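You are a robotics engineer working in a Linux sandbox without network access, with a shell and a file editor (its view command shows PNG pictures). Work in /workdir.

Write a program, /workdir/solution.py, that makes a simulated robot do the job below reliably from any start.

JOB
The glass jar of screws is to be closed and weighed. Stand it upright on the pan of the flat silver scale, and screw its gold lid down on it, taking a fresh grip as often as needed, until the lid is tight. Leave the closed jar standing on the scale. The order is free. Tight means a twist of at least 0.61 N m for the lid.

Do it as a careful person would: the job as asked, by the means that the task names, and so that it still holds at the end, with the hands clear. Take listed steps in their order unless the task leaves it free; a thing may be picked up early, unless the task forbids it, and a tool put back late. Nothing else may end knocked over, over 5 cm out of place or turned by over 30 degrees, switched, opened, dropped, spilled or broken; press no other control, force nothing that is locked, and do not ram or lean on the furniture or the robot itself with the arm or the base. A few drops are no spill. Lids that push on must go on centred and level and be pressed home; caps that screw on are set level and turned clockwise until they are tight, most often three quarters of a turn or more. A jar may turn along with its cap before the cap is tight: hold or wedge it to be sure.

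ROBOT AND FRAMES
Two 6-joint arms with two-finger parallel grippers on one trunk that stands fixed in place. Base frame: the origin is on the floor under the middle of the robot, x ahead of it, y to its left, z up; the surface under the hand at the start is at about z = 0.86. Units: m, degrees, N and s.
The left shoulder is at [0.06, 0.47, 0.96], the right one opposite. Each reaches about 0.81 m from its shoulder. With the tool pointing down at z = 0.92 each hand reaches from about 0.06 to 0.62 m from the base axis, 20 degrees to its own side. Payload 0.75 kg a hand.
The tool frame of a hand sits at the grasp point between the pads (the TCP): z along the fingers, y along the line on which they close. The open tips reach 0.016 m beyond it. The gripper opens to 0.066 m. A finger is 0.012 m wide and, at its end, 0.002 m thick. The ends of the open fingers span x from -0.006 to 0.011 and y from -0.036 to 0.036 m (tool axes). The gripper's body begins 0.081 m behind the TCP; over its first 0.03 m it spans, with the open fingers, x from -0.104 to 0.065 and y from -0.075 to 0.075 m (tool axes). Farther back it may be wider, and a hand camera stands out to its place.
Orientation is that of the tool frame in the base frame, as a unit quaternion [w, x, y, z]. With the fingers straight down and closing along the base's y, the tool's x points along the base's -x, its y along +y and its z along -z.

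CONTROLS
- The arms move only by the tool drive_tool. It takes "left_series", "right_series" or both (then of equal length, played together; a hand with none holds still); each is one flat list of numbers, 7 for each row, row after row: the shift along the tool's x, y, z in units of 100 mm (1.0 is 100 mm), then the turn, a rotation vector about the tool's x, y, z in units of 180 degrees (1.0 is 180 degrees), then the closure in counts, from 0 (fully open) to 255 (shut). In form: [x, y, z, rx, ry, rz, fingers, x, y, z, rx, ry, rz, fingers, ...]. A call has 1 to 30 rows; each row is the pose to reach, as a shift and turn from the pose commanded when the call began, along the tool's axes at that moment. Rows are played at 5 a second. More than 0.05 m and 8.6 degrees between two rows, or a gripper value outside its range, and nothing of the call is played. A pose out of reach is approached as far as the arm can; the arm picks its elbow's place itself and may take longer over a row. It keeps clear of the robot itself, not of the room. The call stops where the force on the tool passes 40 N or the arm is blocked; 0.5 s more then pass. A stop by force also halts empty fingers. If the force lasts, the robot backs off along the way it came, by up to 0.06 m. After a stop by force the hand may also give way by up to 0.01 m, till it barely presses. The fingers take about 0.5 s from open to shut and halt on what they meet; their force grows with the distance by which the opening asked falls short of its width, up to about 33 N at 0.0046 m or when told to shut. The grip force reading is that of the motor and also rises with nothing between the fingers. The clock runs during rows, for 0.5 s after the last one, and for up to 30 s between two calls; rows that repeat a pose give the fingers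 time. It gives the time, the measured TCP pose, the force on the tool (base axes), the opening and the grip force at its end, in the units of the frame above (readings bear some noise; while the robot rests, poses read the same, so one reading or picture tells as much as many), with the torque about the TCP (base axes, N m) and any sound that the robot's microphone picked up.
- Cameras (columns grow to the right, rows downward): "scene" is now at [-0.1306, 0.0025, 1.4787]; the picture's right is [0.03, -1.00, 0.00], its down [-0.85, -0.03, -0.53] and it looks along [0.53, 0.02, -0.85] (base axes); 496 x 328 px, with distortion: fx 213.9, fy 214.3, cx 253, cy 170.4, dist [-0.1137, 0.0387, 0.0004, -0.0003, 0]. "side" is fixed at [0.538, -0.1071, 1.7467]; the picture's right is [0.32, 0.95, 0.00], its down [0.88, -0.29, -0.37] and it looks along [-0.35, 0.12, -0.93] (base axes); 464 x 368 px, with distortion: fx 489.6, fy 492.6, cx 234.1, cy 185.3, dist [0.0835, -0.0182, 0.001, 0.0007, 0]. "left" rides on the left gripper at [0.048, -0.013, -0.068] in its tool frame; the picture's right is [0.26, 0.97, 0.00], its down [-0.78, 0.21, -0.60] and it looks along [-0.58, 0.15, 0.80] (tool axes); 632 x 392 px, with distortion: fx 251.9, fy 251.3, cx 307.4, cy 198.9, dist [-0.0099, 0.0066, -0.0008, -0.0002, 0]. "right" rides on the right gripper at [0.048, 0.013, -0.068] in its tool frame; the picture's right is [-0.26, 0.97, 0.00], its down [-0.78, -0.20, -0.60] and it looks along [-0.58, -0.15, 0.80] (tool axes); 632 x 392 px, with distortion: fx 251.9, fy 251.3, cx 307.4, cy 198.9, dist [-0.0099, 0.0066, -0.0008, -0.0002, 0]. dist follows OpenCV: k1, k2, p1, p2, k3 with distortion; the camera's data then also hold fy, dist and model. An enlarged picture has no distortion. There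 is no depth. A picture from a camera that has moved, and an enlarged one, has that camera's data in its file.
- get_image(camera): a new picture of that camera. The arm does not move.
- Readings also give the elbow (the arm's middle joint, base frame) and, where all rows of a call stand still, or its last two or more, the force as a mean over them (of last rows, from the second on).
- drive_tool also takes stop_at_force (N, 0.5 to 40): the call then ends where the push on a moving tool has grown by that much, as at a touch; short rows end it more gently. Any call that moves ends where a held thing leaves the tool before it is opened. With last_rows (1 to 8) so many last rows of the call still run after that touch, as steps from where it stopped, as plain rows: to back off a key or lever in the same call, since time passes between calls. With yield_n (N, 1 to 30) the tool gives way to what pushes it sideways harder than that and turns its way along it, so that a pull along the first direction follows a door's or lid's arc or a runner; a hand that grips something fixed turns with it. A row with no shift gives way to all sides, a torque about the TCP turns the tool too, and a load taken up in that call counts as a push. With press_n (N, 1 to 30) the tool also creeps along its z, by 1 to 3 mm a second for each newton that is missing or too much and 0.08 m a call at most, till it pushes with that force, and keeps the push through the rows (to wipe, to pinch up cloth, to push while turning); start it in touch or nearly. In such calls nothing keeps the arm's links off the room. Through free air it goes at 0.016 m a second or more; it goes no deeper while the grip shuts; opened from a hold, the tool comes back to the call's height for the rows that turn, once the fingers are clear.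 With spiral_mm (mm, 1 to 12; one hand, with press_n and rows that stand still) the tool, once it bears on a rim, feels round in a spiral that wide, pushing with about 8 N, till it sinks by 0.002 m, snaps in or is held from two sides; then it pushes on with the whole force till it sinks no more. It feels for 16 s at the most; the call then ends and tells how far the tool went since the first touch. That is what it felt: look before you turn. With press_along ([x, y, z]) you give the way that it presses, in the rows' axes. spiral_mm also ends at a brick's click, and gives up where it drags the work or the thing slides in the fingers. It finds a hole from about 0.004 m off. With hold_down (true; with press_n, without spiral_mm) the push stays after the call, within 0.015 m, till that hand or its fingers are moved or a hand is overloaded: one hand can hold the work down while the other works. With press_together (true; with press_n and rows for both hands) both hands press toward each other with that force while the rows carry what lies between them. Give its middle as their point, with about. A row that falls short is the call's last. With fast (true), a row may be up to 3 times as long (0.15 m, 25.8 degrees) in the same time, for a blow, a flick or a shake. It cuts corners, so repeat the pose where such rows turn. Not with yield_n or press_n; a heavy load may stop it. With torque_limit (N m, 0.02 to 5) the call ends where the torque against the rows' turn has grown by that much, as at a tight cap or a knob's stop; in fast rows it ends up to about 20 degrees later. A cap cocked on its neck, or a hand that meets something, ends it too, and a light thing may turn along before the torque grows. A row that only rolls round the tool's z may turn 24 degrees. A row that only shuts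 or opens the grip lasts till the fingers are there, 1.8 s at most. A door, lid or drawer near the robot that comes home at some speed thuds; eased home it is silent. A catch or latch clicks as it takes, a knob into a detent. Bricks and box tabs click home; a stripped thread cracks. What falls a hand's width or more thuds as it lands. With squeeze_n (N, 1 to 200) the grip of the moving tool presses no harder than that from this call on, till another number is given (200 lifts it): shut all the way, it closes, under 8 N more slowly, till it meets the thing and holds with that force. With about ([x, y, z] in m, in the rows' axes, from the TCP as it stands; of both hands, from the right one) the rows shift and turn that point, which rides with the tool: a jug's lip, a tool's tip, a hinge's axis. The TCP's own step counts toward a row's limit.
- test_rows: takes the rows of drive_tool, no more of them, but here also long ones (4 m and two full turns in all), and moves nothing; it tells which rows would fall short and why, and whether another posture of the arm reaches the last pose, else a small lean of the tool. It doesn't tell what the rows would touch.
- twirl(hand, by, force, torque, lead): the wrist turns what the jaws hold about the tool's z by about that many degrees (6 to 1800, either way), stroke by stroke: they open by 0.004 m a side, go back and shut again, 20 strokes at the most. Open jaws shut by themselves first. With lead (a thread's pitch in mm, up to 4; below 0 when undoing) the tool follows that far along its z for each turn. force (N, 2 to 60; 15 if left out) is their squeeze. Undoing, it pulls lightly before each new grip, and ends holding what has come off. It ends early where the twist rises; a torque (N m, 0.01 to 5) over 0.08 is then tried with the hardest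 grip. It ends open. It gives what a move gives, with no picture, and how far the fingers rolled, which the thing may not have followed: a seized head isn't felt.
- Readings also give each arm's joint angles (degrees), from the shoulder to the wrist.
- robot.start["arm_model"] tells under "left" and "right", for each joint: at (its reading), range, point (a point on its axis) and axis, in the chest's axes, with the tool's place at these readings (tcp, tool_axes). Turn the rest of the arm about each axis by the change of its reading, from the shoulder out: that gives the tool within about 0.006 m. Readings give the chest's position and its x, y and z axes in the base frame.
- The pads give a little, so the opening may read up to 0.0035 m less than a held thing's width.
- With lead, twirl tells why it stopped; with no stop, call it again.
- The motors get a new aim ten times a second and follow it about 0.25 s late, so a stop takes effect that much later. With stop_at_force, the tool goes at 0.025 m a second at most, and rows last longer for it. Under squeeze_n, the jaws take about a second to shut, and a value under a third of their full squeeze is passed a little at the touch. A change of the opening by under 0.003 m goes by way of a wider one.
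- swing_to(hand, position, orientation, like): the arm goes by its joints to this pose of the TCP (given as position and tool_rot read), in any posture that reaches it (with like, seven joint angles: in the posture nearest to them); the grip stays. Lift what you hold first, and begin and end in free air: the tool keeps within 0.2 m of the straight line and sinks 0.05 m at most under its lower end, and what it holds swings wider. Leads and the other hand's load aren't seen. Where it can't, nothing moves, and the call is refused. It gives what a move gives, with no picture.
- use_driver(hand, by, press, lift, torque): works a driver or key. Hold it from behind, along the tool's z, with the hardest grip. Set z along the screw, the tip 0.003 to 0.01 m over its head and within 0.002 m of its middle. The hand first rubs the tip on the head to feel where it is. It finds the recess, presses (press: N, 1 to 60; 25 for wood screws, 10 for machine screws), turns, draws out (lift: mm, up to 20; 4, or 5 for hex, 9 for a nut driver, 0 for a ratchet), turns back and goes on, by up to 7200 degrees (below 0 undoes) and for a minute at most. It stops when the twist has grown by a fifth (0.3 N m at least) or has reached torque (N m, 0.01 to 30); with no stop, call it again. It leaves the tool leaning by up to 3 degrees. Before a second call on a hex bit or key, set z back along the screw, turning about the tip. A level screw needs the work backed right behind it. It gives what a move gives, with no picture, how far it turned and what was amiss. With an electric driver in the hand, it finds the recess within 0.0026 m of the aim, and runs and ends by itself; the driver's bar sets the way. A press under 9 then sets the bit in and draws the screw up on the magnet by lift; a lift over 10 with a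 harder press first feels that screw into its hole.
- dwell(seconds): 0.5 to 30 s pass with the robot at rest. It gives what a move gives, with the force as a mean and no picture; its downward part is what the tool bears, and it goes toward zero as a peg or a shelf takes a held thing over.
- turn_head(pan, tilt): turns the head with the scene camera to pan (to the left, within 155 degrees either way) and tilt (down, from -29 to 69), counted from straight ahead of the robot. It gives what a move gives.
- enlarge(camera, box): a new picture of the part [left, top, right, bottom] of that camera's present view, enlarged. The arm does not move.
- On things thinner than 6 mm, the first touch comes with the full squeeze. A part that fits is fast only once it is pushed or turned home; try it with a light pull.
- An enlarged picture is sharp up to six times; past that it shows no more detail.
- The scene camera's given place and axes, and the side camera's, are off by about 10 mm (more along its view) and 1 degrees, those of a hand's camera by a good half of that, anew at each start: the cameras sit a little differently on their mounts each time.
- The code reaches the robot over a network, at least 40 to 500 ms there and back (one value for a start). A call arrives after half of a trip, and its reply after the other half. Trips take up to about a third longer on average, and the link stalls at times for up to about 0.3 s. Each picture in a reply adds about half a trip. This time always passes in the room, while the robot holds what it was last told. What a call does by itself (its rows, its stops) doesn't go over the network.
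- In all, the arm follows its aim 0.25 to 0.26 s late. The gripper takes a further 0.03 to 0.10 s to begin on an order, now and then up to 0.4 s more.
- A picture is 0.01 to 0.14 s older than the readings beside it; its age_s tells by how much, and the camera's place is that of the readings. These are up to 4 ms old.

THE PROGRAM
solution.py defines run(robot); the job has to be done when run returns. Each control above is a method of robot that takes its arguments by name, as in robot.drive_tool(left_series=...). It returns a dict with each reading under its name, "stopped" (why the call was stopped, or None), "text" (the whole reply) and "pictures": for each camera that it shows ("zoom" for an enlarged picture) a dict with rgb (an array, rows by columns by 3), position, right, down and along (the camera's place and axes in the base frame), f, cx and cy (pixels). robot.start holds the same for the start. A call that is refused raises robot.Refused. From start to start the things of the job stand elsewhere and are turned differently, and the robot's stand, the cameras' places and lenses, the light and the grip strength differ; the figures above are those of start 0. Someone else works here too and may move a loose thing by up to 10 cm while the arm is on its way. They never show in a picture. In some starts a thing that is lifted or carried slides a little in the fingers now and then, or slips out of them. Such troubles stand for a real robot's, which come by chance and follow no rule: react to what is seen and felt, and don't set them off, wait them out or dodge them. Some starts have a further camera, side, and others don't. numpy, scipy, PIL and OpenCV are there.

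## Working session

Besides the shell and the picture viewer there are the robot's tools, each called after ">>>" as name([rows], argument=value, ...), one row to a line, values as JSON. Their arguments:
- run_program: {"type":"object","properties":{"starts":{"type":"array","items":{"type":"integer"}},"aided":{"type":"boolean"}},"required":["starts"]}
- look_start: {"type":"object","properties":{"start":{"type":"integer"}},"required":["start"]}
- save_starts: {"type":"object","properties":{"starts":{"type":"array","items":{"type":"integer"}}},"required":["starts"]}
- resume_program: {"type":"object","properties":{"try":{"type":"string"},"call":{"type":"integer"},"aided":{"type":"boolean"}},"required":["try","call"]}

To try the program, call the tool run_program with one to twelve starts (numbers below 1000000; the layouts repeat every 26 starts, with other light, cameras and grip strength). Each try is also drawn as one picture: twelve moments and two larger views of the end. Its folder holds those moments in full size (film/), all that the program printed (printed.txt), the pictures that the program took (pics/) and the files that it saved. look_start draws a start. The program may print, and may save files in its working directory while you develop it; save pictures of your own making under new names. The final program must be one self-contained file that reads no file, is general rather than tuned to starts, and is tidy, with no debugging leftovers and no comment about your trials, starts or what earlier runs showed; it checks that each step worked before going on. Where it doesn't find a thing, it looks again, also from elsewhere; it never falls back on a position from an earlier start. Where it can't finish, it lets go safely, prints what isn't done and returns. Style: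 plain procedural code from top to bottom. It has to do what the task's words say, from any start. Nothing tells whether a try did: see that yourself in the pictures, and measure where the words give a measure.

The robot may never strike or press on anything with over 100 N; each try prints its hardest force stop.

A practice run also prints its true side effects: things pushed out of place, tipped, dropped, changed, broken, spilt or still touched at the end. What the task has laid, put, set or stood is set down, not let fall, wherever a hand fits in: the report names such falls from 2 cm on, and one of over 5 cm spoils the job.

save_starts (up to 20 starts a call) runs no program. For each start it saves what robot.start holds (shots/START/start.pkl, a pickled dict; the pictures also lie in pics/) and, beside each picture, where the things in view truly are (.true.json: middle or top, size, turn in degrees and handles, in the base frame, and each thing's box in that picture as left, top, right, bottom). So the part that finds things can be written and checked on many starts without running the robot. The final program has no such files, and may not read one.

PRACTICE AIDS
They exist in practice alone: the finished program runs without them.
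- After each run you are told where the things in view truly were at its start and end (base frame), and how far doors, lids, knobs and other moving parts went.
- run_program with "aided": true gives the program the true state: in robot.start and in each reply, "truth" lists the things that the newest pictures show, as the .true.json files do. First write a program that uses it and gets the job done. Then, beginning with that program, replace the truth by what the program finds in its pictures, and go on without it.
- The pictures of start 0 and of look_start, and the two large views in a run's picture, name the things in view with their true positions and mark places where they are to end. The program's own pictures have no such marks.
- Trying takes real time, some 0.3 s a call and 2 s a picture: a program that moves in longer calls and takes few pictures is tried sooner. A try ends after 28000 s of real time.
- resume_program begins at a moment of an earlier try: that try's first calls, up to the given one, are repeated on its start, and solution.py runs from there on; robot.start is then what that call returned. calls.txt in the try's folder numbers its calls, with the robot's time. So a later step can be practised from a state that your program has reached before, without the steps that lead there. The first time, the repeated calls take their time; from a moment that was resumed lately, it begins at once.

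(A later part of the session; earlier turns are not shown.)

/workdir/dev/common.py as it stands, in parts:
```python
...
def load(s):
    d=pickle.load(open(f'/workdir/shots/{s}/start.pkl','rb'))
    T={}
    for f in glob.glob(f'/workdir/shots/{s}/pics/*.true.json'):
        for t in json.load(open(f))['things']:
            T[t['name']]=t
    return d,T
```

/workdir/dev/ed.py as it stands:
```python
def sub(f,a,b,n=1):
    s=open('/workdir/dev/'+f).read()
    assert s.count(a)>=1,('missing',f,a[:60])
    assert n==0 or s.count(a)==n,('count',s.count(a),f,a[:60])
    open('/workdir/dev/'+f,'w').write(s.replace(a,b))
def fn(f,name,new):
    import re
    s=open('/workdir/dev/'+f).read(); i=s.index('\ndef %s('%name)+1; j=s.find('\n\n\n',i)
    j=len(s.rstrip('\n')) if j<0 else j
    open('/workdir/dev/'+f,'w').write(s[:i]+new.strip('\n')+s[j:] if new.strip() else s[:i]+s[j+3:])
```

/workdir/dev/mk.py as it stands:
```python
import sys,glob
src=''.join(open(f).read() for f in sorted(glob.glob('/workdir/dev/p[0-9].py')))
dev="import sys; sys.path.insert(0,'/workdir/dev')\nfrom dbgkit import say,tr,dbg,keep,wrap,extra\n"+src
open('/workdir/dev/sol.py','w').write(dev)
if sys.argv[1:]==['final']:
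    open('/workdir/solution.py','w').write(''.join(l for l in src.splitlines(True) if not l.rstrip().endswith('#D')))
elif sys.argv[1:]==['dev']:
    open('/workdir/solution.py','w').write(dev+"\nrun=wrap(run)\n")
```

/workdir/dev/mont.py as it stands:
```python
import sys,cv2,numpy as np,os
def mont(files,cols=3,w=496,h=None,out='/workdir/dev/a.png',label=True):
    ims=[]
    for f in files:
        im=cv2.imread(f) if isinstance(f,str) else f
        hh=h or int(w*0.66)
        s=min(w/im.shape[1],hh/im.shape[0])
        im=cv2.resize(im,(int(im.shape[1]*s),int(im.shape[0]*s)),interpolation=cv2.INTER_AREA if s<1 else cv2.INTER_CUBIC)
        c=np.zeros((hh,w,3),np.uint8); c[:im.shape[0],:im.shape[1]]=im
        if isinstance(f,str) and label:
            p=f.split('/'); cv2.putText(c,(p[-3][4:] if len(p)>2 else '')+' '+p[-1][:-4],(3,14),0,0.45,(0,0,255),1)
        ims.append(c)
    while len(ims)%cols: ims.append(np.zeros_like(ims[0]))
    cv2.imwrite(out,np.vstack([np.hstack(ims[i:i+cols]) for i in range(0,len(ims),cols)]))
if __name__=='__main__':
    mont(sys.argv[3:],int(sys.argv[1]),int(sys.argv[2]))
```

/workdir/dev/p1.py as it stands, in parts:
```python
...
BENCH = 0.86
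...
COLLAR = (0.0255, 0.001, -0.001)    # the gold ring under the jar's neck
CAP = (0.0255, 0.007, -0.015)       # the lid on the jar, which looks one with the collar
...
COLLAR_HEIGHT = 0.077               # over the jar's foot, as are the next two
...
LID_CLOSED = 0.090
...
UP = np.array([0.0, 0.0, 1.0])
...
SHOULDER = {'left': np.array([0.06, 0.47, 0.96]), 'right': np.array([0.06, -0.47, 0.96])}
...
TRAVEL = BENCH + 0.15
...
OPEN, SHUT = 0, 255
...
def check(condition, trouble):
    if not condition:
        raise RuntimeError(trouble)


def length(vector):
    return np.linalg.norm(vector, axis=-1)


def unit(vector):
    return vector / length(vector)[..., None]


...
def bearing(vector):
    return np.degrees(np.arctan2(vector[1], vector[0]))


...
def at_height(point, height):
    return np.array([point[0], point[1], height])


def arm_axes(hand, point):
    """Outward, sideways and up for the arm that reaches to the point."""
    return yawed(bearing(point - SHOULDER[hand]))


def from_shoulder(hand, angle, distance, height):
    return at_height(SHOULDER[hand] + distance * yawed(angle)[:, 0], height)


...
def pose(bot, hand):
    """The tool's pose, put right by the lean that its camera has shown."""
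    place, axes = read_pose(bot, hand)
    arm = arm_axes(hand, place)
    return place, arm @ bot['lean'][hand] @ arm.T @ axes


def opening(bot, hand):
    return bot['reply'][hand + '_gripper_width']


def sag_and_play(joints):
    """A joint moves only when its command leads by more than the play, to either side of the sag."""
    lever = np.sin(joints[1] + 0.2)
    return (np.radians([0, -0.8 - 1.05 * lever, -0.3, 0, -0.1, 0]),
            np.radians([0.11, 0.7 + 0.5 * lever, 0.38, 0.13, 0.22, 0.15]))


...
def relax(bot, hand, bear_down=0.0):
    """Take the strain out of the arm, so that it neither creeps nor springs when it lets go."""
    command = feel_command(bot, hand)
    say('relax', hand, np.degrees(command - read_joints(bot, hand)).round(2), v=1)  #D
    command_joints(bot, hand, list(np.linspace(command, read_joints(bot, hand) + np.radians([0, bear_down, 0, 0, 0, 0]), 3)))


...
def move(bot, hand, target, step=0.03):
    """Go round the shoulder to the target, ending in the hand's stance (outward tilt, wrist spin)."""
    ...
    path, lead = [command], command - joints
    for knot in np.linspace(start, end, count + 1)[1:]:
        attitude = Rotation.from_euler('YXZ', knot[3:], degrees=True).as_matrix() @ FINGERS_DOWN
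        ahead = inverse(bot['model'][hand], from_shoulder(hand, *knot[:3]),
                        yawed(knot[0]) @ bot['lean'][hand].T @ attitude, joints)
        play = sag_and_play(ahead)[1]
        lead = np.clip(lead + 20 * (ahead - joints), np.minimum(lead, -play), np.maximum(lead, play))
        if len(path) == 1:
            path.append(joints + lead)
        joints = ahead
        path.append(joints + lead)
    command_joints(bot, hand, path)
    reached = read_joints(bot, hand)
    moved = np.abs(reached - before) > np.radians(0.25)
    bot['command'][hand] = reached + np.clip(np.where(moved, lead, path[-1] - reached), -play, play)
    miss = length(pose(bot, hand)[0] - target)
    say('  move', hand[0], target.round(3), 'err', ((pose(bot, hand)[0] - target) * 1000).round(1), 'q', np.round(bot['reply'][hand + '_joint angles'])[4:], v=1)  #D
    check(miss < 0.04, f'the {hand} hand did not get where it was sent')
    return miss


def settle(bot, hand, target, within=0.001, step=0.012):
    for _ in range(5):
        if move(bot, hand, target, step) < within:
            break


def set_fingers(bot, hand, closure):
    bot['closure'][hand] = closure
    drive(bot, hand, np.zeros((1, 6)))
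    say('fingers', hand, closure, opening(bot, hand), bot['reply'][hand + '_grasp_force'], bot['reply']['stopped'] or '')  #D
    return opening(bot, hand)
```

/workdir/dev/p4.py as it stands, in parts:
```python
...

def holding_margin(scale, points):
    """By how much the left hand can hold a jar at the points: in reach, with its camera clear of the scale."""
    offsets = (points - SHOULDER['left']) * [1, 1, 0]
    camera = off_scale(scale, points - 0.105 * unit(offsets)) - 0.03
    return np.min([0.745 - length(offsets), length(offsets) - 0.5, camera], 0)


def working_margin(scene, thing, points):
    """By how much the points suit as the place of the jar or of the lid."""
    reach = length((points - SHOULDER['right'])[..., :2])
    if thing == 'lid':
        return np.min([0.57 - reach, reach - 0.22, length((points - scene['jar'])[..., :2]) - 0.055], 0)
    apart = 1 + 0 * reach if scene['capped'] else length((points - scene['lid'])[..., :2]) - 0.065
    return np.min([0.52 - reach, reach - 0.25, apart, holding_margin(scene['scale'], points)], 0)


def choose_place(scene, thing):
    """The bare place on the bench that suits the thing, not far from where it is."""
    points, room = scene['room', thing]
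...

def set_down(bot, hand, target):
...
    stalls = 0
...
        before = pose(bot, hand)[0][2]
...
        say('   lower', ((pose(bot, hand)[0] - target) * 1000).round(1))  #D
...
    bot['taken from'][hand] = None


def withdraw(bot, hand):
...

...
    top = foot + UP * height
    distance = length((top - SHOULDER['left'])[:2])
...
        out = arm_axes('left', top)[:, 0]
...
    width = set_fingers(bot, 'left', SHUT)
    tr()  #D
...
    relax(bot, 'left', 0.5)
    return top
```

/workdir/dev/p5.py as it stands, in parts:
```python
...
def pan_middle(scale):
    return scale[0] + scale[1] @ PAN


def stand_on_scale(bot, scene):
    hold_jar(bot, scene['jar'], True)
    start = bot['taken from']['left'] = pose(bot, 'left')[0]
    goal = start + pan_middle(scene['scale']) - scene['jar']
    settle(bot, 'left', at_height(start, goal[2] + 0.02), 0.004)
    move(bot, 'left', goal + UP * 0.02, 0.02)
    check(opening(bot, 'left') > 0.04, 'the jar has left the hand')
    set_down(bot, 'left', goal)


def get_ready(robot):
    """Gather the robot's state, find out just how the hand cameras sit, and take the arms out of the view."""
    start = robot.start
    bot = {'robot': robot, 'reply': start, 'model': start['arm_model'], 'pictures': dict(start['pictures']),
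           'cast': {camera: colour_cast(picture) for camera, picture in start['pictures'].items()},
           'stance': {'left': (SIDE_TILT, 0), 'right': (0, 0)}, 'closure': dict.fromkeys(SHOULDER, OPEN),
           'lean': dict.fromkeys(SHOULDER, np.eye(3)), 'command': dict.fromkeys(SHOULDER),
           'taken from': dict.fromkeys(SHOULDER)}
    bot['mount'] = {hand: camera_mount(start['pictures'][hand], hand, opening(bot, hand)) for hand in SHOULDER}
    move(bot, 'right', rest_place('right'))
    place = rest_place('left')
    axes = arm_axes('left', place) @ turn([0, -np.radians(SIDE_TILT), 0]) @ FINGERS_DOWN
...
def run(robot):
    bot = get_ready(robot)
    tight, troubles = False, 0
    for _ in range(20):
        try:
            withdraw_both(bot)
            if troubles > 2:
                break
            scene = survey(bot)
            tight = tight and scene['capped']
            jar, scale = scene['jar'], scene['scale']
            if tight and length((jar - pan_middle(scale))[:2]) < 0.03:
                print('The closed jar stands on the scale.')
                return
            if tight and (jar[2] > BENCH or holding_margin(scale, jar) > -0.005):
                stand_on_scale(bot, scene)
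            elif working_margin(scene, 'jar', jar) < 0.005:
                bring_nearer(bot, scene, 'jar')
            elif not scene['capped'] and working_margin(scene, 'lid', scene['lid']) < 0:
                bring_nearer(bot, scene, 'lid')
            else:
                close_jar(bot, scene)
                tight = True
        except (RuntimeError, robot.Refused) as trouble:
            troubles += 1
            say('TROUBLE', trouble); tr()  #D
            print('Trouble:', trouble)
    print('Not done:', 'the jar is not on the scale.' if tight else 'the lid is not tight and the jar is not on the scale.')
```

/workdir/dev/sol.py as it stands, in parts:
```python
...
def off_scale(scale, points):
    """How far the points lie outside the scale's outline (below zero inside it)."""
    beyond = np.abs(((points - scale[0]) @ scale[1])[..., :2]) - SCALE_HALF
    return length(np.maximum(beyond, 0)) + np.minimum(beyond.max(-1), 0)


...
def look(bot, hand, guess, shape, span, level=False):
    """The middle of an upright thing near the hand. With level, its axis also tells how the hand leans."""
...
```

```bash
cd /workdir/dev; python3 - <<'E'
from ed import *
sub('p1.py','np.radians([0.11, 0.7 + 0.5 * lever, 0.38, 0.13, 0.22, 0.15])','np.radians([0.11, 0.78 + 0.55 * lever, 0.4, 0.13, 0.24, 0.15])')
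sub('p1.py',"""            path.append(joints + lead)
        joints = ahead""","""            path = list(np.linspace(command, joints + lead, 2 + int(np.abs(joints + lead - command).max() / 0.012)))
        joints = ahead""")
sub('p1.py',"miss = length(pose(bot, hand)[0] - target)","miss = length((pose(bot, hand)[0] - target) * [1, 1, 0.6])")
fn('p4.py','set_down','''
def set_down(bot, hand, target):
    """Lower what the hand holds until it bears, which should be with the tool at about the target."""
    move(bot, hand, target + UP * 0.012, 0.012)
    stalls = 0
    while stalls < 2 and pose(bot, hand)[0][2] > target[2] - 0.025:
        before = pose(bot, hand)[0][2]
        move(bot, hand, at_height(target, before - 0.005), 0.002)
        say('   lower', ((pose(bot, hand)[0] - target) * 1000).round(1))  #D
        stalls = stalls + 1 if before - pose(bot, hand)[0][2] < 0.002 else 0
    bot['taken from'][hand] = None
''')
fn('p4.py','hold_jar','''
def hold_jar(bot, foot, capped, grip_height=0.056):
    """Grip the jar from the side with the left hand, coming down past its narrower top. Returns that top."""
    shape, height = (CAP, LID_CLOSED) if capped else (COLLAR, COLLAR_HEIGHT)
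    top = foot + UP * height
    distance = length((top - SHOULDER['left'])[:2])
    move(bot, 'left', from_shoulder('left', bearing(top - SHOULDER['left']), 0.35, TRAVEL))
    for back, span in ((np.clip(distance - 0.33, 0.08, 0.14), 0.05), (0.06, 0.016), (0.006, 0.01), (0.006, 0.006)):
        out = arm_axes('left', top)[:, 0]
        settle(bot, 'left', top - out * back + UP * (LID_CLOSED - height), 0.0015 + back / 25, 0.02)
        top = look(bot, 'left', top, shape, span, level=back < 0.07)
    settle(bot, 'left', top - out * 0.006 + UP * (max(grip_height, COLLAR_HEIGHT) - height), 0.0012, 0.008)
    settle(bot, 'left', top - out * 0.006 + UP * (grip_height - height), 0.0015, 0.006)
    width = set_fingers(bot, 'left', SHUT)
    tr()  #D
    check((0.054 if grip_height < COLLAR_HEIGHT else 0.045) < width < 0.063, 'the left hand did not get hold of the jar')
    relax(bot, 'left', 0.5)
    return top
''')
fn('p4.py','holding_margin','''
def camera_margin(scale, points):
    """How far the low camera of the left hand keeps from the scale while that hand holds a jar at the points."""
    return off_scale(scale, points - 0.105 * unit((points - SHOULDER['left']) * [1, 1, 0])) - 0.03
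''')
fn('p4.py','working_margin','''
def working_margin(scene, thing, points):
    """By how much the points suit as the place of the jar or of the lid: in reach and with room for the hands."""
    left, right = (length((points - SHOULDER[hand])[..., :2]) for hand in ('left', 'right'))
    if thing == 'lid':
        return np.min([0.57 - right, right - 0.22, length((points - scene['jar'])[..., :2]) - 0.055], 0)
    margins = [0.52 - right, right - 0.25, 0.745 - left, left - 0.5, camera_margin(scene['scale'], points)]
    if not scene['capped']:
        margins.append(length((points - scene['lid'])[..., :2]) - 0.065)
    return np.min(margins, 0)
''')
fn('p5.py','stand_on_scale','''
def stand_on_scale(bot, scene):
    """Carry the closed jar to the pan in short legs, making up after each for any sliding in the fingers."""
    jar, scale = scene['jar'], scene['scale']
    by_body = jar[2] > BENCH or camera_margin(scale, jar) > 0
    top = hold_jar(bot, jar, True) if by_body else hold_jar(bot, jar, True, LID_CLOSED)
    place, axes = pose(bot, 'left')
    offset, goal = axes.T @ (top - place), top + pan_middle(scale) - jar
    legs = np.linspace(at_height(top, goal[2]), goal, 2 + int(length(goal - top) / 0.035)) + UP * 0.018
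    for waypoint in legs:
        for _ in range(4):
            move(bot, 'left', waypoint - axes @ offset, 0.012)
            check(opening(bot, 'left') > 0.04, 'the jar has left the hand')
            place, axes = pose(bot, 'left')
            top = look(bot, 'left', place + axes @ offset, CAP, 0.035)
            offset = axes.T @ (top - place)
            say('   carry', ((top - waypoint) * 1000).round(1), opening(bot, 'left')); tr(1)  #D
            if top[2] > waypoint[2] - 0.006:
                break
    set_down(bot, 'left', goal - axes @ offset)
''')
sub('p5.py',"if tight and (jar[2] > BENCH or holding_margin(scale, jar) > -0.005):","if tight and length((jar - SHOULDER['left'])[:2]) < 0.755:")
E
python3 mk.py dev; python3 -c "import sol"
```

```text
(no output)
```

>>> run_program(starts=[10,0,1,3,5,15,20,24], aided=true)

```text
start 10: the program ran to its end; ended at 347 s after 254 calls; force stops 0; side effects: none; picture: runs/014_start10/film.png
truly, at the start (base frame, m): screw jar middle [0.491, -0.024, 0.906], turned 130.0 degrees; kitchen scale pan top [0.418, 0.2, 0.878], turned -90.0 degrees; kitchen scale tare button middle [0.314, 0.145, 0.879], slid to -0.0 (shut 0.0, open 0.002); lid middle [0.3, 0.03, 0.867], turned -90.0 degrees; kitchen scale middle [0.4, 0.2, 0.869], turned -90.0 degrees; test card middle [0.31, 0.375, 0.86], turned 0.0 degrees; label roll middle [0.6, 0.1, 0.886], turned -90.0 degrees
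truly, at the end (base frame, m): screw jar middle [0.429, 0.19, 0.924], turned 155.0 degrees; kitchen scale pan top [0.418, 0.2, 0.878], turned -90.0 degrees; lid middle [0.429, 0.19, 0.967], turned 19.0 degrees; kitchen scale middle [0.4, 0.2, 0.869], turned -90.0 degrees; test card middle [0.31, 0.375, 0.86], turned 0.0 degrees; rubber stamp middle [0.6, 0.36, 0.899], turned -80.0 degrees; kitchen scale tare button middle [0.314, 0.145, 0.879], slid to -0.0 (shut 0.0, open 0.002); ink pad middle [0.685, 0.37, 0.866], turned -90.0 degrees; printer power switch middle [0.707, 0.224, 0.945], turned to -25.0 degrees (shut -25.0, open 25.0); microfibre cloth middle [0.412, 0.598, 0.863], its own corners [[0.287, 0.726, 0.863], [0.282, 0.482, 0.864], [0.529, 0.476, 0.863], [0.533, 0.719, 0.864]], 100% lying open; label roll middle [0.6, 0.1, 0.886], turned -90.0 degrees; print key middle [0.712, 0.16, 0.935], slid to -0.0 (shut 0.0, open 0.004); dryer heat dial middle [0.731, 0.5, 0.986], turned to -50.0 degrees (shut -50.0, open 50.0); grey terminal block with a red wire middle [0.594, -0.399, 0.864], turned -90.0 degrees; long rail clamp middle [0.593, -0.33, 0.866], turned -90.0 degrees; two-pole barrier strip middle [0.621, -0.455, 0.87], turned -94.0 degrees
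truly, parts that move: kitchen scale tare button slides from 0 (shut) to 2 (open) mm: -0 at the start, -0 to -0 on the way, -0 at the end; printer power switch turns from -25 (shut) to 25 (open) degrees: -25 at the start, -25 to -25 on the way, -25 at the end; print key slides from 0 (shut) to 4 (open) mm: -0 at the start, -0 to -0 on the way, -0 at the end; dryer heat dial turns from -50 (shut) to 50 (open) degrees: -50 at the start, -50 to -50 on the way, -50 at the end; printer lid turns from 0 (shut) to 105 (open) degrees: -0 at the start, -0 to -0 on the way, -0 at the end; dryer door turns from 0 (shut) to 110 (open) degrees: 0 at the start, 0 to 0 on the way, 0 at the end
Trouble: the right arm stopped: stopped in row 13 (right hand): the held thing left the tool; the commanded pose is now the measured one
The closed jar stands on the scale.

start 0: the program ran to its end; ended at 363 s after 203 calls; force stops 0; side effects: none; picture: runs/014_start0/film.png
truly, at the start (base frame, m): screw jar middle [0.33, -0.19, 0.906], turned 150.0 degrees; kitchen scale pan top [0.418, 0.1, 0.878], turned -90.0 degrees; kitchen scale tare button middle [0.314, 0.045, 0.879], slid to -0.0 (shut 0.0, open 0.002); lid middle [0.3, -0.07, 0.867], turned -90.0 degrees; kitchen scale middle [0.4, 0.1, 0.869], turned -90.0 degrees; test card middle [0.31, 0.275, 0.86], turned 0.0 degrees; label roll middle [0.6, 0.0, 0.886], turned -90.0 degrees; short rail clamp middle [0.595, -0.403, 0.866], turned -81.0 degrees; relay socket middle [0.618, -0.355, 0.869], turned -89.0 degrees; long rail clamp middle [0.593, -0.43, 0.866], turned -90.0 degrees; relay socket middle [0.637, -0.361, 0.885], turned -50.0 degrees; relay socket middle [0.632, -0.423, 0.885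], turned -70.0 degrees; relay socket middle [0.667, -0.363, 0.897], turned -106.0 degrees; relay socket middle [0.63, -0.419, 0.869], turned -67.0 degrees; relay socket middle [0.644, -0.439, 0.899], turned 117.0 degrees; relay socket middle [0.668, -0.354, 0.869], turned -89.0 degrees
truly, at the end (base frame, m): screw jar middle [0.332, -0.191, 0.906], turned 160.0 degrees; kitchen scale pan top [0.418, 0.1, 0.878], turned -90.0 degrees; test card middle [0.31, 0.275, 0.86], turned 0.0 degrees; rubber stamp middle [0.6, 0.26, 0.899], turned -80.0 degrees; microfibre cloth middle [0.412, 0.498, 0.863], its own corners [[0.287, 0.626, 0.863], [0.282, 0.382, 0.864], [0.529, 0.376, 0.863], [0.533, 0.619, 0.864]], 100% lying open; kitchen scale middle [0.4, 0.1, 0.869], turned -90.0 degrees; ink pad middle [0.685, 0.27, 0.866], turned -90.0 degrees; lid middle [0.332, -0.191, 0.949], turned 54.0 degrees; dryer heat dial middle [0.731, 0.4, 0.986], turned to -50.0 degrees (shut -50.0, open 50.0); kitchen scale tare button middle [0.314, 0.045, 0.879], slid to -0.0 (shut 0.0, open 0.002); printer power switch middle [0.707, 0.124, 0.945], turned to -25.0 degrees (shut -25.0, open 25.0); long rail clamp middle [0.593, -0.43, 0.866], turned -90.0 degrees; dryer door middle [0.729, 0.548, 0.988], turned to 0.0 degrees (shut 0.0, open 110.0); short rail clamp middle [0.595, -0.403, 0.866], turned -81.0 degrees; grey terminal block with a red wire middle [0.594, -0.499, 0.864], turned -90.0 degrees; label roll middle [0.6, 0.0, 0.886], turned -90.0 degrees
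truly, parts that move: kitchen scale tare button slides from 0 (shut) to 2 (open) mm: -0 at the start, -0 to -0 on the way, -0 at the end; dryer heat dial turns from -50 (shut) to 50 (open) degrees: -50 at the start, -50 to -50 on the way, -50 at the end; printer power switch turns from -25 (shut) to 25 (open) degrees: -25 at the start, -25 to -25 on the way, -25 at the end; dryer door turns from 0 (shut) to 110 (open) degrees: 0 at the start, 0 to 0 on the way, 0 at the end; print key slides from 0 (shut) to 4 (open) mm: -0 at the start, -0 to -0 on the way, -0 at the end; printer lid turns from 0 (shut) to 105 (open) degrees: -0 at the start, -0 to -0 on the way, -0 at the end; grey push button cap slides from 0 (shut) to 5 (open) mm: -0 at the start, -0 to -0 on the way, -0 at the end; dryer heat switch turns from -25 (shut) to 25 (open) degrees: -25 at the start, -25 to -25 on the way, -25 at the end
Trouble: the left hand does not find the jar where it was
Trouble: the left hand does not find the jar where it was
Trouble: the left hand does not find the jar where it was
Not done: the jar is not on the scale.

start 1: the program ran to its end; ended at 298 s after 228 calls; force stops 0; side effects: none; picture: runs/014_start1/film.png
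truly, at the start (base frame, m): screw jar middle [0.514, -0.104, 0.906], turned -106.0 degrees; kitchen scale pan top [0.468, 0.15, 0.878], turned -90.0 degrees; kitchen scale tare button middle [0.364, 0.095, 0.879], slid to -0.0 (shut 0.0, open 0.002); lid middle [0.35, -0.02, 0.867], turned -90.0 degrees; kitchen scale middle [0.45, 0.15, 0.869], turned -90.0 degrees; test card middle [0.36, 0.325, 0.86], turned 0.0 degrees; pale nylon housing middle [0.658, -0.748, 0.865], turned 65.0 degrees; tubular connector middle [0.657, -0.722, 0.865], turned -24.0 degrees; tubular connector middle [0.655, -0.777, 0.865], turned -160.0 degrees; screw bag middle [0.661, -0.673, 0.867]; tubular connector middle [0.671, -0.727, 0.873], turned -82.0 degrees; yellowed nylon housing middle [0.683, -0.777, 0.881], turned -29.0 degrees; yellowed nylon housing middle [0.671, -0.797, 0.865], turned -91.0 degrees; tubular connector middle [0.683, -0.768, 0.865], turned -134.0 degrees; label roll middle [0.65, 0.05, 0.886], turned -90.0 degrees; tubular connector middle [0.677, -0.82, 0.865], turned -172.0 degrees
truly, at the end (base frame, m): screw jar middle [0.468, 0.155, 0.924], turned -80.0 degrees; kitchen scale pan top [0.468, 0.15, 0.878], turned -90.0 degrees; test card middle [0.36, 0.325, 0.86], turned 0.0 degrees; lid middle [0.468, 0.155, 0.967], turned 8.0 degrees; kitchen scale middle [0.45, 0.15, 0.869], turned -90.0 degrees; rubber stamp middle [0.65, 0.31, 0.899], turned -80.0 degrees; microfibre cloth middle [0.462, 0.548, 0.863], its own corners [[0.337, 0.676, 0.863], [0.332, 0.432, 0.864], [0.579, 0.426, 0.863], [0.583, 0.669, 0.864]], 100% lying open; kitchen scale tare button middle [0.364, 0.095, 0.879], slid to -0.0 (shut 0.0, open 0.002); ink pad middle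 [0.735, 0.32, 0.866], turned -90.0 degrees; dryer heat dial middle [0.781, 0.45, 0.986], turned to -50.0 degrees (shut -50.0, open 50.0); printer power switch middle [0.757, 0.174, 0.945], turned to -25.0 degrees (shut -25.0, open 25.0); dryer heat switch middle [0.776, 0.45, 0.915], turned to -25.0 degrees (shut -25.0, open 25.0); label roll middle [0.65, 0.05, 0.886], turned -90.0 degrees; print key middle [0.762, 0.11, 0.935], slid to -0.0 (shut 0.0, open 0.004); long rail clamp middle [0.643, -0.38, 0.866], turned -90.0 degrees; short rail clamp middle [0.645, -0.353, 0.866], turned -81.0 degrees
truly, parts that move: kitchen scale tare button slides from 0 (shut) to 2 (open) mm: -0 at the start, -0 to -0 on the way, -0 at the end; dryer heat dial turns from -50 (shut) to 50 (open) degrees: -50 at the start, -50 to -50 on the way, -50 at the end; printer power switch turns from -25 (shut) to 25 (open) degrees: -25 at the start, -25 to -25 on the way, -25 at the end; dryer heat switch turns from -25 (shut) to 25 (open) degrees: -25 at the start, -25 to -25 on the way, -25 at the end; print key slides from 0 (shut) to 4 (open) mm: -0 at the start, -0 to -0 on the way, -0 at the end; dryer door turns from 0 (shut) to 110 (open) degrees: 0 at the start, 0 to 0 on the way, 0 at the end; front feed roller turns from 0 (shut) to 360 (open) degrees: -0.2 at the start, -0.2 to -0.2 on the way, -0.2 at the end; printer lid turns from 0 (shut) to 105 (open) degrees: -0 at the start, -0 to -0 on the way, -0 at the end
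The closed jar stands on the scale.

start 3: the program ran to its end; ended at 249 s after 177 calls; force stops 0; side effects: none; picture: runs/014_start3/film.png
truly, at the start (base frame, m): screw jar middle [0.289, -0.159, 0.906], turned 68.0 degrees; kitchen scale pan top [0.418, 0.15, 0.878], turned -90.0 degrees; kitchen scale tare button middle [0.314, 0.095, 0.879], slid to -0.0 (shut 0.0, open 0.002); lid middle [0.3, -0.02, 0.867], turned -90.0 degrees; kitchen scale middle [0.4, 0.15, 0.869], turned -90.0 degrees; test card middle [0.31, 0.325, 0.86], turned 0.0 degrees; label roll middle [0.6, 0.05, 0.886], turned -90.0 degrees; short rail clamp middle [0.595, -0.353, 0.866], turned -81.0 degrees; relay socket middle [0.618, -0.305, 0.869], turned -89.0 degrees; relay socket middle [0.637, -0.312, 0.885], turned -50.0 degrees; long rail clamp middle [0.593, -0.38, 0.866], turned -90.0 degrees; relay socket middle [0.632, -0.373, 0.885], turned -70.0 degrees; relay socket middle [0.667, -0.313, 0.897], turned -106.0 degrees; relay socket middle [0.63, -0.369, 0.869], turned -67.0 degrees; relay socket middle [0.644, -0.389, 0.899], turned 117.0 degrees
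truly, at the end (base frame, m): screw jar middle [0.418, 0.151, 0.924], turned 98.0 degrees; kitchen scale pan top [0.418, 0.15, 0.878], turned -90.0 degrees; lid middle [0.418, 0.151, 0.967], turned 32.0 degrees; test card middle [0.31, 0.325, 0.86], turned 0.0 degrees; rubber stamp middle [0.6, 0.31, 0.899], turned -80.0 degrees; kitchen scale middle [0.4, 0.15, 0.869], turned -90.0 degrees; microfibre cloth middle [0.412, 0.548, 0.863], its own corners [[0.287, 0.676, 0.863], [0.282, 0.432, 0.864], [0.529, 0.426, 0.863], [0.533, 0.669, 0.864]], 100% lying open; kitchen scale tare button middle [0.314, 0.095, 0.879], slid to -0.0 (shut 0.0, open 0.002); ink pad middle [0.685, 0.32, 0.866], turned -90.0 degrees; dryer heat dial middle [0.731, 0.45, 0.986], turned to -50.0 degrees (shut -50.0, open 50.0); printer power switch middle [0.707, 0.174, 0.945], turned to -25.0 degrees (shut -25.0, open 25.0); label roll middle [0.6, 0.05, 0.886], turned -90.0 degrees; print key middle [0.712, 0.11, 0.935], slid to -0.0 (shut 0.0, open 0.004); long rail clamp middle [0.593, -0.38, 0.866], turned -90.0 degrees; grey terminal block with a red wire middle [0.594, -0.449, 0.864], turned -90.0 degrees; short rail clamp middle [0.595, -0.353, 0.866], turned -81.0 degrees
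truly, parts that move: kitchen scale tare button slides from 0 (shut) to 2 (open) mm: -0 at the start, -0 to -0 on the way, -0 at the end; printer power switch turns from -25 (shut) to 25 (open) degrees: -25 at the start, -25 to -25 on the way, -25 at the end; print key slides from 0 (shut) to 4 (open) mm: -0 at the start, -0 to -0 on the way, -0 at the end; dryer heat dial turns from -50 (shut) to 50 (open) degrees: -50 at the start, -50 to -50 on the way, -50 at the end; dryer door turns from 0 (shut) to 110 (open) degrees: 0 at the start, 0 to 0 on the way, 0 at the end; printer lid turns from 0 (shut) to 105 (open) degrees: -0 at the start, -0 to -0 on the way, -0 at the end; dryer heat switch turns from -25 (shut) to 25 (open) degrees: -25 at the start, -25 to -25 on the way, -25 at the end
The closed jar stands on the scale.

start 5: the program ran to its end; ended at 292 s after 207 calls; force stops 0; side effects: none; picture: runs/014_start5/film.png
truly, at the start (base frame, m): screw jar middle [0.328, -0.248, 0.906], turned 25.0 degrees; kitchen scale pan top [0.418, 0.1, 0.878], turned -90.0 degrees; microfibre cloth middle [0.412, 0.498, 0.863], its own corners [[0.287, 0.626, 0.863], [0.282, 0.382, 0.864], [0.529, 0.376, 0.863], [0.533, 0.619, 0.864]], 100% lying open; test card middle [0.31, 0.275, 0.86], turned 0.0 degrees; long rail clamp middle [0.593, -0.43, 0.866], turned -90.0 degrees; short rail clamp middle [0.595, -0.403, 0.866], turned -81.0 degrees; dryer door middle [0.729, 0.548, 0.988], turned to 0.0 degrees (shut 0.0, open 110.0); dryer heat dial middle [0.731, 0.4, 0.986], turned to -50.0 degrees (shut -50.0, open 50.0); relay socket middle [0.644, -0.439, 0.899], turned 117.0 degrees; relay socket middle [0.632, -0.423, 0.885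], turned -70.0 degrees; rubber stamp middle [0.6, 0.26, 0.899], turned -80.0 degrees; relay socket middle [0.618, -0.355, 0.869], turned -89.0 degrees; grey terminal block with a red wire middle [0.594, -0.499, 0.864], turned -90.0 degrees; relay socket middle [0.637, -0.361, 0.885], turned -50.0 degrees; relay socket middle [0.63, -0.419, 0.869], turned -67.0 degrees; relay socket middle [0.667, -0.363, 0.897], turned -106.0 degrees
truly, at the end (base frame, m): screw jar middle [0.431, 0.089, 0.924], turned 56.0 degrees; kitchen scale pan top [0.418, 0.1, 0.878], turned -90.0 degrees; test card middle [0.31, 0.275, 0.86], turned 0.0 degrees; rubber stamp middle [0.6, 0.26, 0.899], turned -80.0 degrees; microfibre cloth middle [0.412, 0.498, 0.863], its own corners [[0.287, 0.626, 0.863], [0.282, 0.382, 0.864], [0.529, 0.376, 0.863], [0.533, 0.619, 0.864]], 100% lying open; lid middle [0.431, 0.089, 0.967], turned 86.0 degrees; kitchen scale middle [0.4, 0.1, 0.869], turned -90.0 degrees; ink pad middle [0.685, 0.27, 0.866], turned -90.0 degrees; dryer heat dial middle [0.731, 0.4, 0.986], turned to -50.0 degrees (shut -50.0, open 50.0); dryer heat switch middle [0.726, 0.4, 0.915], turned to -25.0 degrees (shut -25.0, open 25.0); kitchen scale tare button middle [0.314, 0.045, 0.879], slid to -0.0 (shut 0.0, open 0.002); dryer door middle [0.729, 0.548, 0.988], turned to 0.0 degrees (shut 0.0, open 110.0); long rail clamp middle [0.593, -0.43, 0.866], turned -90.0 degrees; short rail clamp middle [0.595, -0.403, 0.866], turned -81.0 degrees; label roll middle [0.6, 0.0, 0.886], turned -90.0 degrees; grey terminal block with a red wire middle [0.594, -0.499, 0.864], turned -90.0 degrees
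truly, parts that move: dryer door turns from 0 (shut) to 110 (open) degrees: 0 at the start, 0 to 0 on the way, 0 at the end; dryer heat dial turns from -50 (shut) to 50 (open) degrees: -50 at the start, -50 to -50 on the way, -50 at the end; dryer heat switch turns from -25 (shut) to 25 (open) degrees: -25 at the start, -25 to -25 on the way, -25 at the end; kitchen scale tare button slides from 0 (shut) to 2 (open) mm: -0 at the start, -0 to -0 on the way, -0 at the end; print key slides from 0 (shut) to 4 (open) mm: -0 at the start, -0 to -0 on the way, -0 at the end; printer lid turns from 0 (shut) to 105 (open) degrees: -0 at the start, -0 to -0 on the way, -0 at the end; printer power switch turns from -25 (shut) to 25 (open) degrees: -25 at the start, -25 to -25 on the way, -25 at the end
Trouble: the right arm stopped: stopped in row 9 (right hand): the held thing left the tool; the commanded pose is now the measured one
The closed jar stands on the scale.

start 15: the program ran to its end; ended at 400 s after 326 calls; force stops 0; side effects: none; picture: runs/014_start15/film.png
truly, at the start (base frame, m): screw jar middle [0.396, -0.242, 0.906], turned -135.0 degrees; kitchen scale pan top [0.468, 0.05, 0.878], turned -90.0 degrees; microfibre cloth middle [0.462, 0.448, 0.863], its own corners [[0.337, 0.576, 0.863], [0.332, 0.332, 0.864], [0.579, 0.326, 0.863], [0.583, 0.569, 0.864]], 100% lying open; lid middle [0.35, -0.12, 0.867], turned -90.0 degrees; test card middle [0.36, 0.225, 0.86], turned 0.0 degrees; dryer door middle [0.779, 0.498, 0.988], turned to 0.0 degrees (shut 0.0, open 110.0); kitchen scale tare button middle [0.364, -0.005, 0.879], slid to -0.0 (shut 0.0, open 0.002); dryer heat dial middle [0.781, 0.35, 0.986],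 turned to -50.0 degrees (shut -50.0, open 50.0); rubber stamp middle [0.65, 0.21, 0.899], turned -80.0 degrees; short rail clamp middle [0.645, -0.453, 0.866], turned -81.0 degrees; long rail clamp middle [0.643, -0.48, 0.866], turned -90.0 degrees; relay socket middle [0.668, -0.405, 0.869], turned -89.0 degrees; dryer heat switch middle [0.776, 0.35, 0.915], turned to -25.0 degrees (shut -25.0, open 25.0); relay socket middle [0.687, -0.411, 0.885], turned -50.0 degrees
truly, at the end (base frame, m): screw jar middle [0.429, 0.003, 0.924], turned -107.0 degrees; kitchen scale pan top [0.468, 0.05, 0.878], turned -90.0 degrees; microfibre cloth middle [0.462, 0.448, 0.863], its own corners [[0.337, 0.576, 0.863], [0.332, 0.332, 0.864], [0.579, 0.326, 0.863], [0.583, 0.569, 0.864]], 100% lying open; test card middle [0.36, 0.225, 0.86], turned 0.0 degrees; rubber stamp middle [0.65, 0.21, 0.899], turned -80.0 degrees; kitchen scale middle [0.45, 0.05, 0.869], turned -90.0 degrees; lid middle [0.429, 0.003, 0.967], turned 95.0 degrees; dryer heat dial middle [0.781, 0.35, 0.986], turned to -50.0 degrees (shut -50.0, open 50.0); ink pad middle [0.735, 0.22, 0.866], turned -90.0 degrees; dryer heat switch middle [0.776, 0.35, 0.915], turned to -25.0 degrees (shut -25.0, open 25.0); kitchen scale tare button middle [0.364, -0.005, 0.879], slid to -0.0 (shut 0.0, open 0.002); dryer door middle [0.779, 0.498, 0.988], turned to 0.0 degrees (shut 0.0, open 110.0); long rail clamp middle [0.643, -0.48, 0.866], turned -90.0 degrees; short rail clamp middle [0.645, -0.453, 0.866], turned -81.0 degrees; printer power switch middle [0.757, 0.074, 0.945], turned to -25.0 degrees (shut -25.0, open 25.0); relay socket middle [0.668, -0.405, 0.869], turned -89.0 degrees
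truly, parts that move: dryer door turns from 0 (shut) to 110 (open) degrees: 0 at the start, 0 to 0 on the way, 0 at the end; kitchen scale tare button slides from 0 (shut) to 2 (open) mm: -0 at the start, -0 to -0 on the way, -0 at the end; dryer heat dial turns from -50 (shut) to 50 (open) degrees: -50 at the start, -50 to -50 on the way, -50 at the end; dryer heat switch turns from -25 (shut) to 25 (open) degrees: -25 at the start, -25 to -25 on the way, -25 at the end; printer power switch turns from -25 (shut) to 25 (open) degrees: -25 at the start, -25 to -25 on the way, -25 at the end; print key slides from 0 (shut) to 4 (open) mm: -0 at the start, -0 to -0 on the way, -0 at the end; printer lid turns from 0 (shut) to 105 (open) degrees: -0 at the start, -0 to -0 on the way, -0 at the end
Trouble: the left hand does not find the jar where it was
Trouble: the left hand does not find the jar where it was
Trouble: the left hand does not find the jar where it was
Not done: the jar is not on the scale.

start 20: the program ran to its end; ended at 326 s after 228 calls; force stops 0; side effects: none; picture: runs/014_start20/film.png
truly, at the start (base frame, m): screw jar middle [0.262, -0.159, 0.906], turned -145.0 degrees; kitchen scale pan top [0.418, 0.1, 0.878], turned -90.0 degrees; microfibre cloth middle [0.412, 0.498, 0.863], its own corners [[0.287, 0.626, 0.863], [0.282, 0.382, 0.864], [0.529, 0.376, 0.863], [0.533, 0.619, 0.864]], 100% lying open; test card middle [0.31, 0.275, 0.86], turned 0.0 degrees; lid middle [0.3, -0.07, 0.867], turned -90.0 degrees; short rail clamp middle [0.595, -0.403, 0.866], turned -81.0 degrees; relay socket middle [0.618, -0.355, 0.869], turned -89.0 degrees; kitchen scale tare button middle [0.314, 0.045, 0.879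], slid to -0.0 (shut 0.0, open 0.002); long rail clamp middle [0.593, -0.43, 0.866], turned -90.0 degrees; relay socket middle [0.637, -0.362, 0.885], turned -50.0 degrees; relay socket middle [0.632, -0.423, 0.885], turned -70.0 degrees; relay socket middle [0.667, -0.363, 0.897], turned -106.0 degrees; relay socket middle [0.644, -0.439, 0.899], turned 117.0 degrees
truly, at the end (base frame, m): screw jar middle [0.261, -0.163, 0.906], turned -145.0 degrees; kitchen scale pan top [0.418, 0.1, 0.878], turned -90.0 degrees; test card middle [0.31, 0.275, 0.86], turned 0.0 degrees; rubber stamp middle [0.6, 0.26, 0.899], turned -80.0 degrees; microfibre cloth middle [0.412, 0.498, 0.863], its own corners [[0.287, 0.626, 0.863], [0.282, 0.382, 0.864], [0.529, 0.376, 0.863], [0.533, 0.619, 0.864]], 100% lying open; kitchen scale middle [0.4, 0.1, 0.869], turned -90.0 degrees; dryer heat dial middle [0.731, 0.4, 0.986], turned to -50.0 degrees (shut -50.0, open 50.0); ink pad middle [0.685, 0.27, 0.866], turned -90.0 degrees; dryer heat switch middle [0.726, 0.4, 0.915], turned to -25.0 degrees (shut -25.0, open 25.0); lid middle [0.261, -0.163, 0.949], turned 83.0 degrees; kitchen scale tare button middle [0.314, 0.045, 0.879], slid to -0.0 (shut 0.0, open 0.002); dryer door middle [0.73, 0.547, 0.988], turned to 0.0 degrees (shut 0.0, open 110.0); long rail clamp middle [0.593, -0.43, 0.866], turned -90.0 degrees; short rail clamp middle [0.595, -0.403, 0.866], turned -81.0 degrees; grey terminal block with a red wire middle [0.594, -0.499, 0.864], turned -90.0 degrees; relay socket middle [0.644, -0.439, 0.899], turned 117.0 degrees
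truly, parts that move: kitchen scale tare button slides from 0 (shut) to 2 (open) mm: -0 at the start, -0 to -0 on the way, -0 at the end; dryer heat dial turns from -50 (shut) to 50 (open) degrees: -50 at the start, -50 to -50 on the way, -50 at the end; dryer heat switch turns from -25 (shut) to 25 (open) degrees: -25 at the start, -25 to -25 on the way, -25 at the end; dryer door turns from 0 (shut) to 110 (open) degrees: 0 at the start, 0 to 0 on the way, 0 at the end; print key slides from 0 (shut) to 4 (open) mm: -0 at the start, -0 to -0 on the way, -0 at the end
Trouble: the left hand does not find the jar where it was
Trouble: the left hand does not find the jar where it was
Trouble: the left hand does not find the jar where it was
Not done: the jar is not on the scale.

start 24: the program ran to its end; ended at 259 s after 178 calls; force stops 0; side effects: none; picture: runs/014_start24/film.png
truly, at the start (base frame, m): screw jar middle [0.287, -0.241, 0.906], turned 74.0 degrees; kitchen scale pan top [0.418, 0.1, 0.878], turned -90.0 degrees; microfibre cloth middle [0.412, 0.498, 0.863], its own corners [[0.287, 0.626, 0.863], [0.282, 0.382, 0.864], [0.529, 0.376, 0.863], [0.533, 0.619, 0.864]], 100% lying open; short rail clamp middle [0.595, -0.403, 0.866], turned -81.0 degrees; test card middle [0.31, 0.275, 0.86], turned 0.0 degrees; long rail clamp middle [0.593, -0.43, 0.866], turned -90.0 degrees; relay socket middle [0.618, -0.355, 0.869], turned -89.0 degrees; relay socket middle [0.637, -0.362, 0.885], turned -50.0 degrees; relay socket middle [0.632, -0.423, 0.885], turned -70.0 degrees; relay socket middle [0.644, -0.439, 0.899], turned 117.0 degrees; relay socket middle [0.63, -0.419, 0.869], turned -67.0 degrees; relay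 socket middle [0.667, -0.363, 0.897], turned -106.0 degrees; grey terminal block with a red wire middle [0.594, -0.499, 0.864], turned -90.0 degrees; dryer door middle [0.73, 0.547, 0.988], turned to 0.0 degrees (shut 0.0, open 110.0); dryer heat dial middle [0.731, 0.4, 0.986], turned to -50.0 degrees (shut -50.0, open 50.0); rubber stamp middle [0.6, 0.26, 0.899], turned -80.0 degrees
truly, at the end (base frame, m): screw jar middle [0.409, 0.104, 0.924], turned 96.0 degrees; kitchen scale pan top [0.418, 0.1, 0.878], turned -90.0 degrees; test card middle [0.31, 0.275, 0.86], turned 0.0 degrees; rubber stamp middle [0.6, 0.26, 0.899], turned -80.0 degrees; microfibre cloth middle [0.412, 0.498, 0.863], its own corners [[0.287, 0.626, 0.863], [0.282, 0.382, 0.864], [0.529, 0.376, 0.863], [0.533, 0.619, 0.864]], 100% lying open; lid middle [0.409, 0.104, 0.967], turned 8.0 degrees; kitchen scale middle [0.4, 0.1, 0.869], turned -90.0 degrees; ink pad middle [0.685, 0.27, 0.866], turned -90.0 degrees; dryer heat dial middle [0.731, 0.4, 0.986], turned to -50.0 degrees (shut -50.0, open 50.0); dryer heat switch middle [0.726, 0.4, 0.915], turned to -25.0 degrees (shut -25.0, open 25.0); kitchen scale tare button middle [0.314, 0.045, 0.879], slid to -0.0 (shut 0.0, open 0.002); dryer door middle [0.73, 0.547, 0.988], turned to 0.0 degrees (shut 0.0, open 110.0); long rail clamp middle [0.593, -0.43, 0.866], turned -90.0 degrees; short rail clamp middle [0.595, -0.403, 0.866], turned -81.0 degrees; grey terminal block with a red wire middle [0.594, -0.499, 0.864], turned -90.0 degrees; label roll middle [0.6, 0.0, 0.886], turned -90.0 degrees
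truly, parts that move: dryer door turns from 0 (shut) to 110 (open) degrees: 0 at the start, 0 to 0 on the way, 0 at the end; dryer heat dial turns from -50 (shut) to 50 (open) degrees: -50 at the start, -50 to -50 on the way, -50 at the end; dryer heat switch turns from -25 (shut) to 25 (open) degrees: -25 at the start, -25 to -25 on the way, -25 at the end; kitchen scale tare button slides from 0 (shut) to 2 (open) mm: -0 at the start, -0 to -0 on the way, -0 at the end; print key slides from 0 (shut) to 4 (open) mm: -0 at the start, -0 to -0 on the way, -0 at the end; printer lid turns from 0 (shut) to 105 (open) degrees: -0 at the start, -0 to -0 on the way, -0 at the end; printer power switch turns from -25 (shut) to 25 (open) degrees: -25 at the start, -25 to -25 on the way, -25 at the end
The closed jar stands on the scale.
```

```bash
cd /workdir; for s in 0 15 20; do echo == $s; grep -B3 TROUBLE runs/014_start$s/out.txt | cut -c1-130 | sed 's/  */ /g' | head -14; done; cat > dev/pic.py <<'E'
import sys,pickle,cv2
from mont import mont
ims=[]
for a in sys.argv[3:]:
    run,idx=a.split(':'); L=pickle.load(open('/workdir/runs/%s/log.pkl'%run,'rb'))
    if idx=='T': idx=','.join(l.split()[0] for l in open('/workdir/runs/%s/out.txt'%run) if 'TROUBLE' in l)
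    for i in idx.split(','):
        P=L[int(i)][2]['pictures']
        if P:
            im=list(P.values())[0]['rgb'][:,:,::-1].copy(); cv2.putText(im,run[9:]+':'+i,(5,30),0,1,(0,0,255),2); ims.append(im)
mont(ims,int(sys.argv[1]),int(sys.argv[2]))
E
cd dev; python3 pic.py 3 420 014_start0:T 014_start15:T 014_start20:T
```

```text
== 0
129 241s fingers left 255 0.0576 33.1 
129 241s T jar [0.335, -0.192, 0.906] y159.0 t0 z[0.86, 0.953] lid [0.335, -0.192, 0.949] y53.0 t0 z[0.942, 0.957]
133 247s look l [ 0.3501 -0.1853 0.991 ] [ 4.4 -0.9] seen 0.46 rel [ 3.8 -6.8 36. ]
133 247s TROUBLE the left hand does not find the jar where it was
--
161 291s fingers left 255 0.0582 33.4 
161 291s T jar [0.331, -0.192, 0.907] y164.0 t0 z[0.86, 0.953] lid [0.331, -0.192, 0.949] y57.0 t0 z[0.942, 0.957]
165 297s look l [ 0.3456 -0.1863 0.981 ] [ 2. -0.5] seen 0.47 rel [ 2.8 -7.2 35.7]
165 297s TROUBLE the left hand does not find the jar where it was
--
192 340s fingers left 255 0.0579 32.5 
192 340s T jar [0.333, -0.191, 0.907] y160.0 t0 z[0.86, 0.953] lid [0.333, -0.191, 0.949] y54.0 t0 z[0.942, 0.957]
196 346s look l [ 0.3474 -0.185 0.9782] [ 3.9 -2. ] seen 0.47 rel [ 3.5 -7.6 36.2]
196 346s TROUBLE the left hand does not find the jar where it was
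== 15
236 291s look l [ 0.419 -0.0299 0.9919] [3.8 0.1] seen 0.53 rel [ 5.3 -5.7 36. ]
236 291s carry [1.6 2. 0.1] 0.0588
238 293s look l [ 0.4305 -0.0045 0.992 ] [4.2 0.4] seen 0.50 rel [ 5.5 -5.4 35.8]
238 293s TROUBLE the left hand does not find the jar where it was
--
270 333s fingers left 255 0.0585 32.7 
270 333s T jar [0.432, -0.001, 0.925] y-107.0 t0 z[0.878, 0.971] lid [0.432, -0.001, 0.967] y94.0 t0 z[0.96, 0.975]
274 338s look l [ 0.4293 -0.0026 0.9833] [ 4.2 -0.7] seen 0.49 rel [ 5.6 -6. 36.6]
274 338s TROUBLE the left hand does not find the jar where it was
--
317 384s look l [ 0.4273 -0.0007 0.9817] [ 4.7 -1.2] seen 0.51 rel [ 5.8 -6.6 35.3]
317 384s carry [ 0.6 -0.8 -10.1] 0.0585
319 386s look l [0.427 0.0009 0.9919] [ 3.7 -0.9] seen 0.48 rel [ 5.6 -6.1 35.4]
319 386s TROUBLE the left hand does not find the jar where it was
== 20
139 208s look l [ 0.2632 -0.1583 0.9682] [-0.3 3.2] seen 0.53 rel [ 2. -6. 35.5]
139 208s carry [ 0.6 2.4 -14.7] 0.0576
141 210s look l [ 0.2605 -0.1613 0.9836] [-1.7 2.4] seen 0.42 rel [ 1.8 -6. 36.3]
141 210s TROUBLE the left hand does not find the jar where it was
--
179 258s look l [ 0.2602 -0.162 0.9481] [-0.1 2.3] seen 0.66 rel [ 2. -5. 7.2]
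179 258s carry [ 0.8 2.2 -34.8] 0.0496
181 260s look l [ 0.2684 -0.1705 0.9839] [-3.7 3.4] seen 0.43 rel [ 9.7 -12.4 15.8]
181 260s TROUBLE the left hand does not find the jar where it was
--
219 308s look l [ 0.2594 -0.1631 0.967 ] [-1.1 4.3] seen 0.53 rel [ 1.9 -6.3 35.5]
219 308s carry [ 0.1 1.6 -16. ] 0.0576
221 310s look l [ 0.2591 -0.1637 0.9821] [-1.9 5. ] seen 0.50 rel [ 1.7 -5.3 35.6]
221 310s TROUBLE the left hand does not find the jar where it was
```

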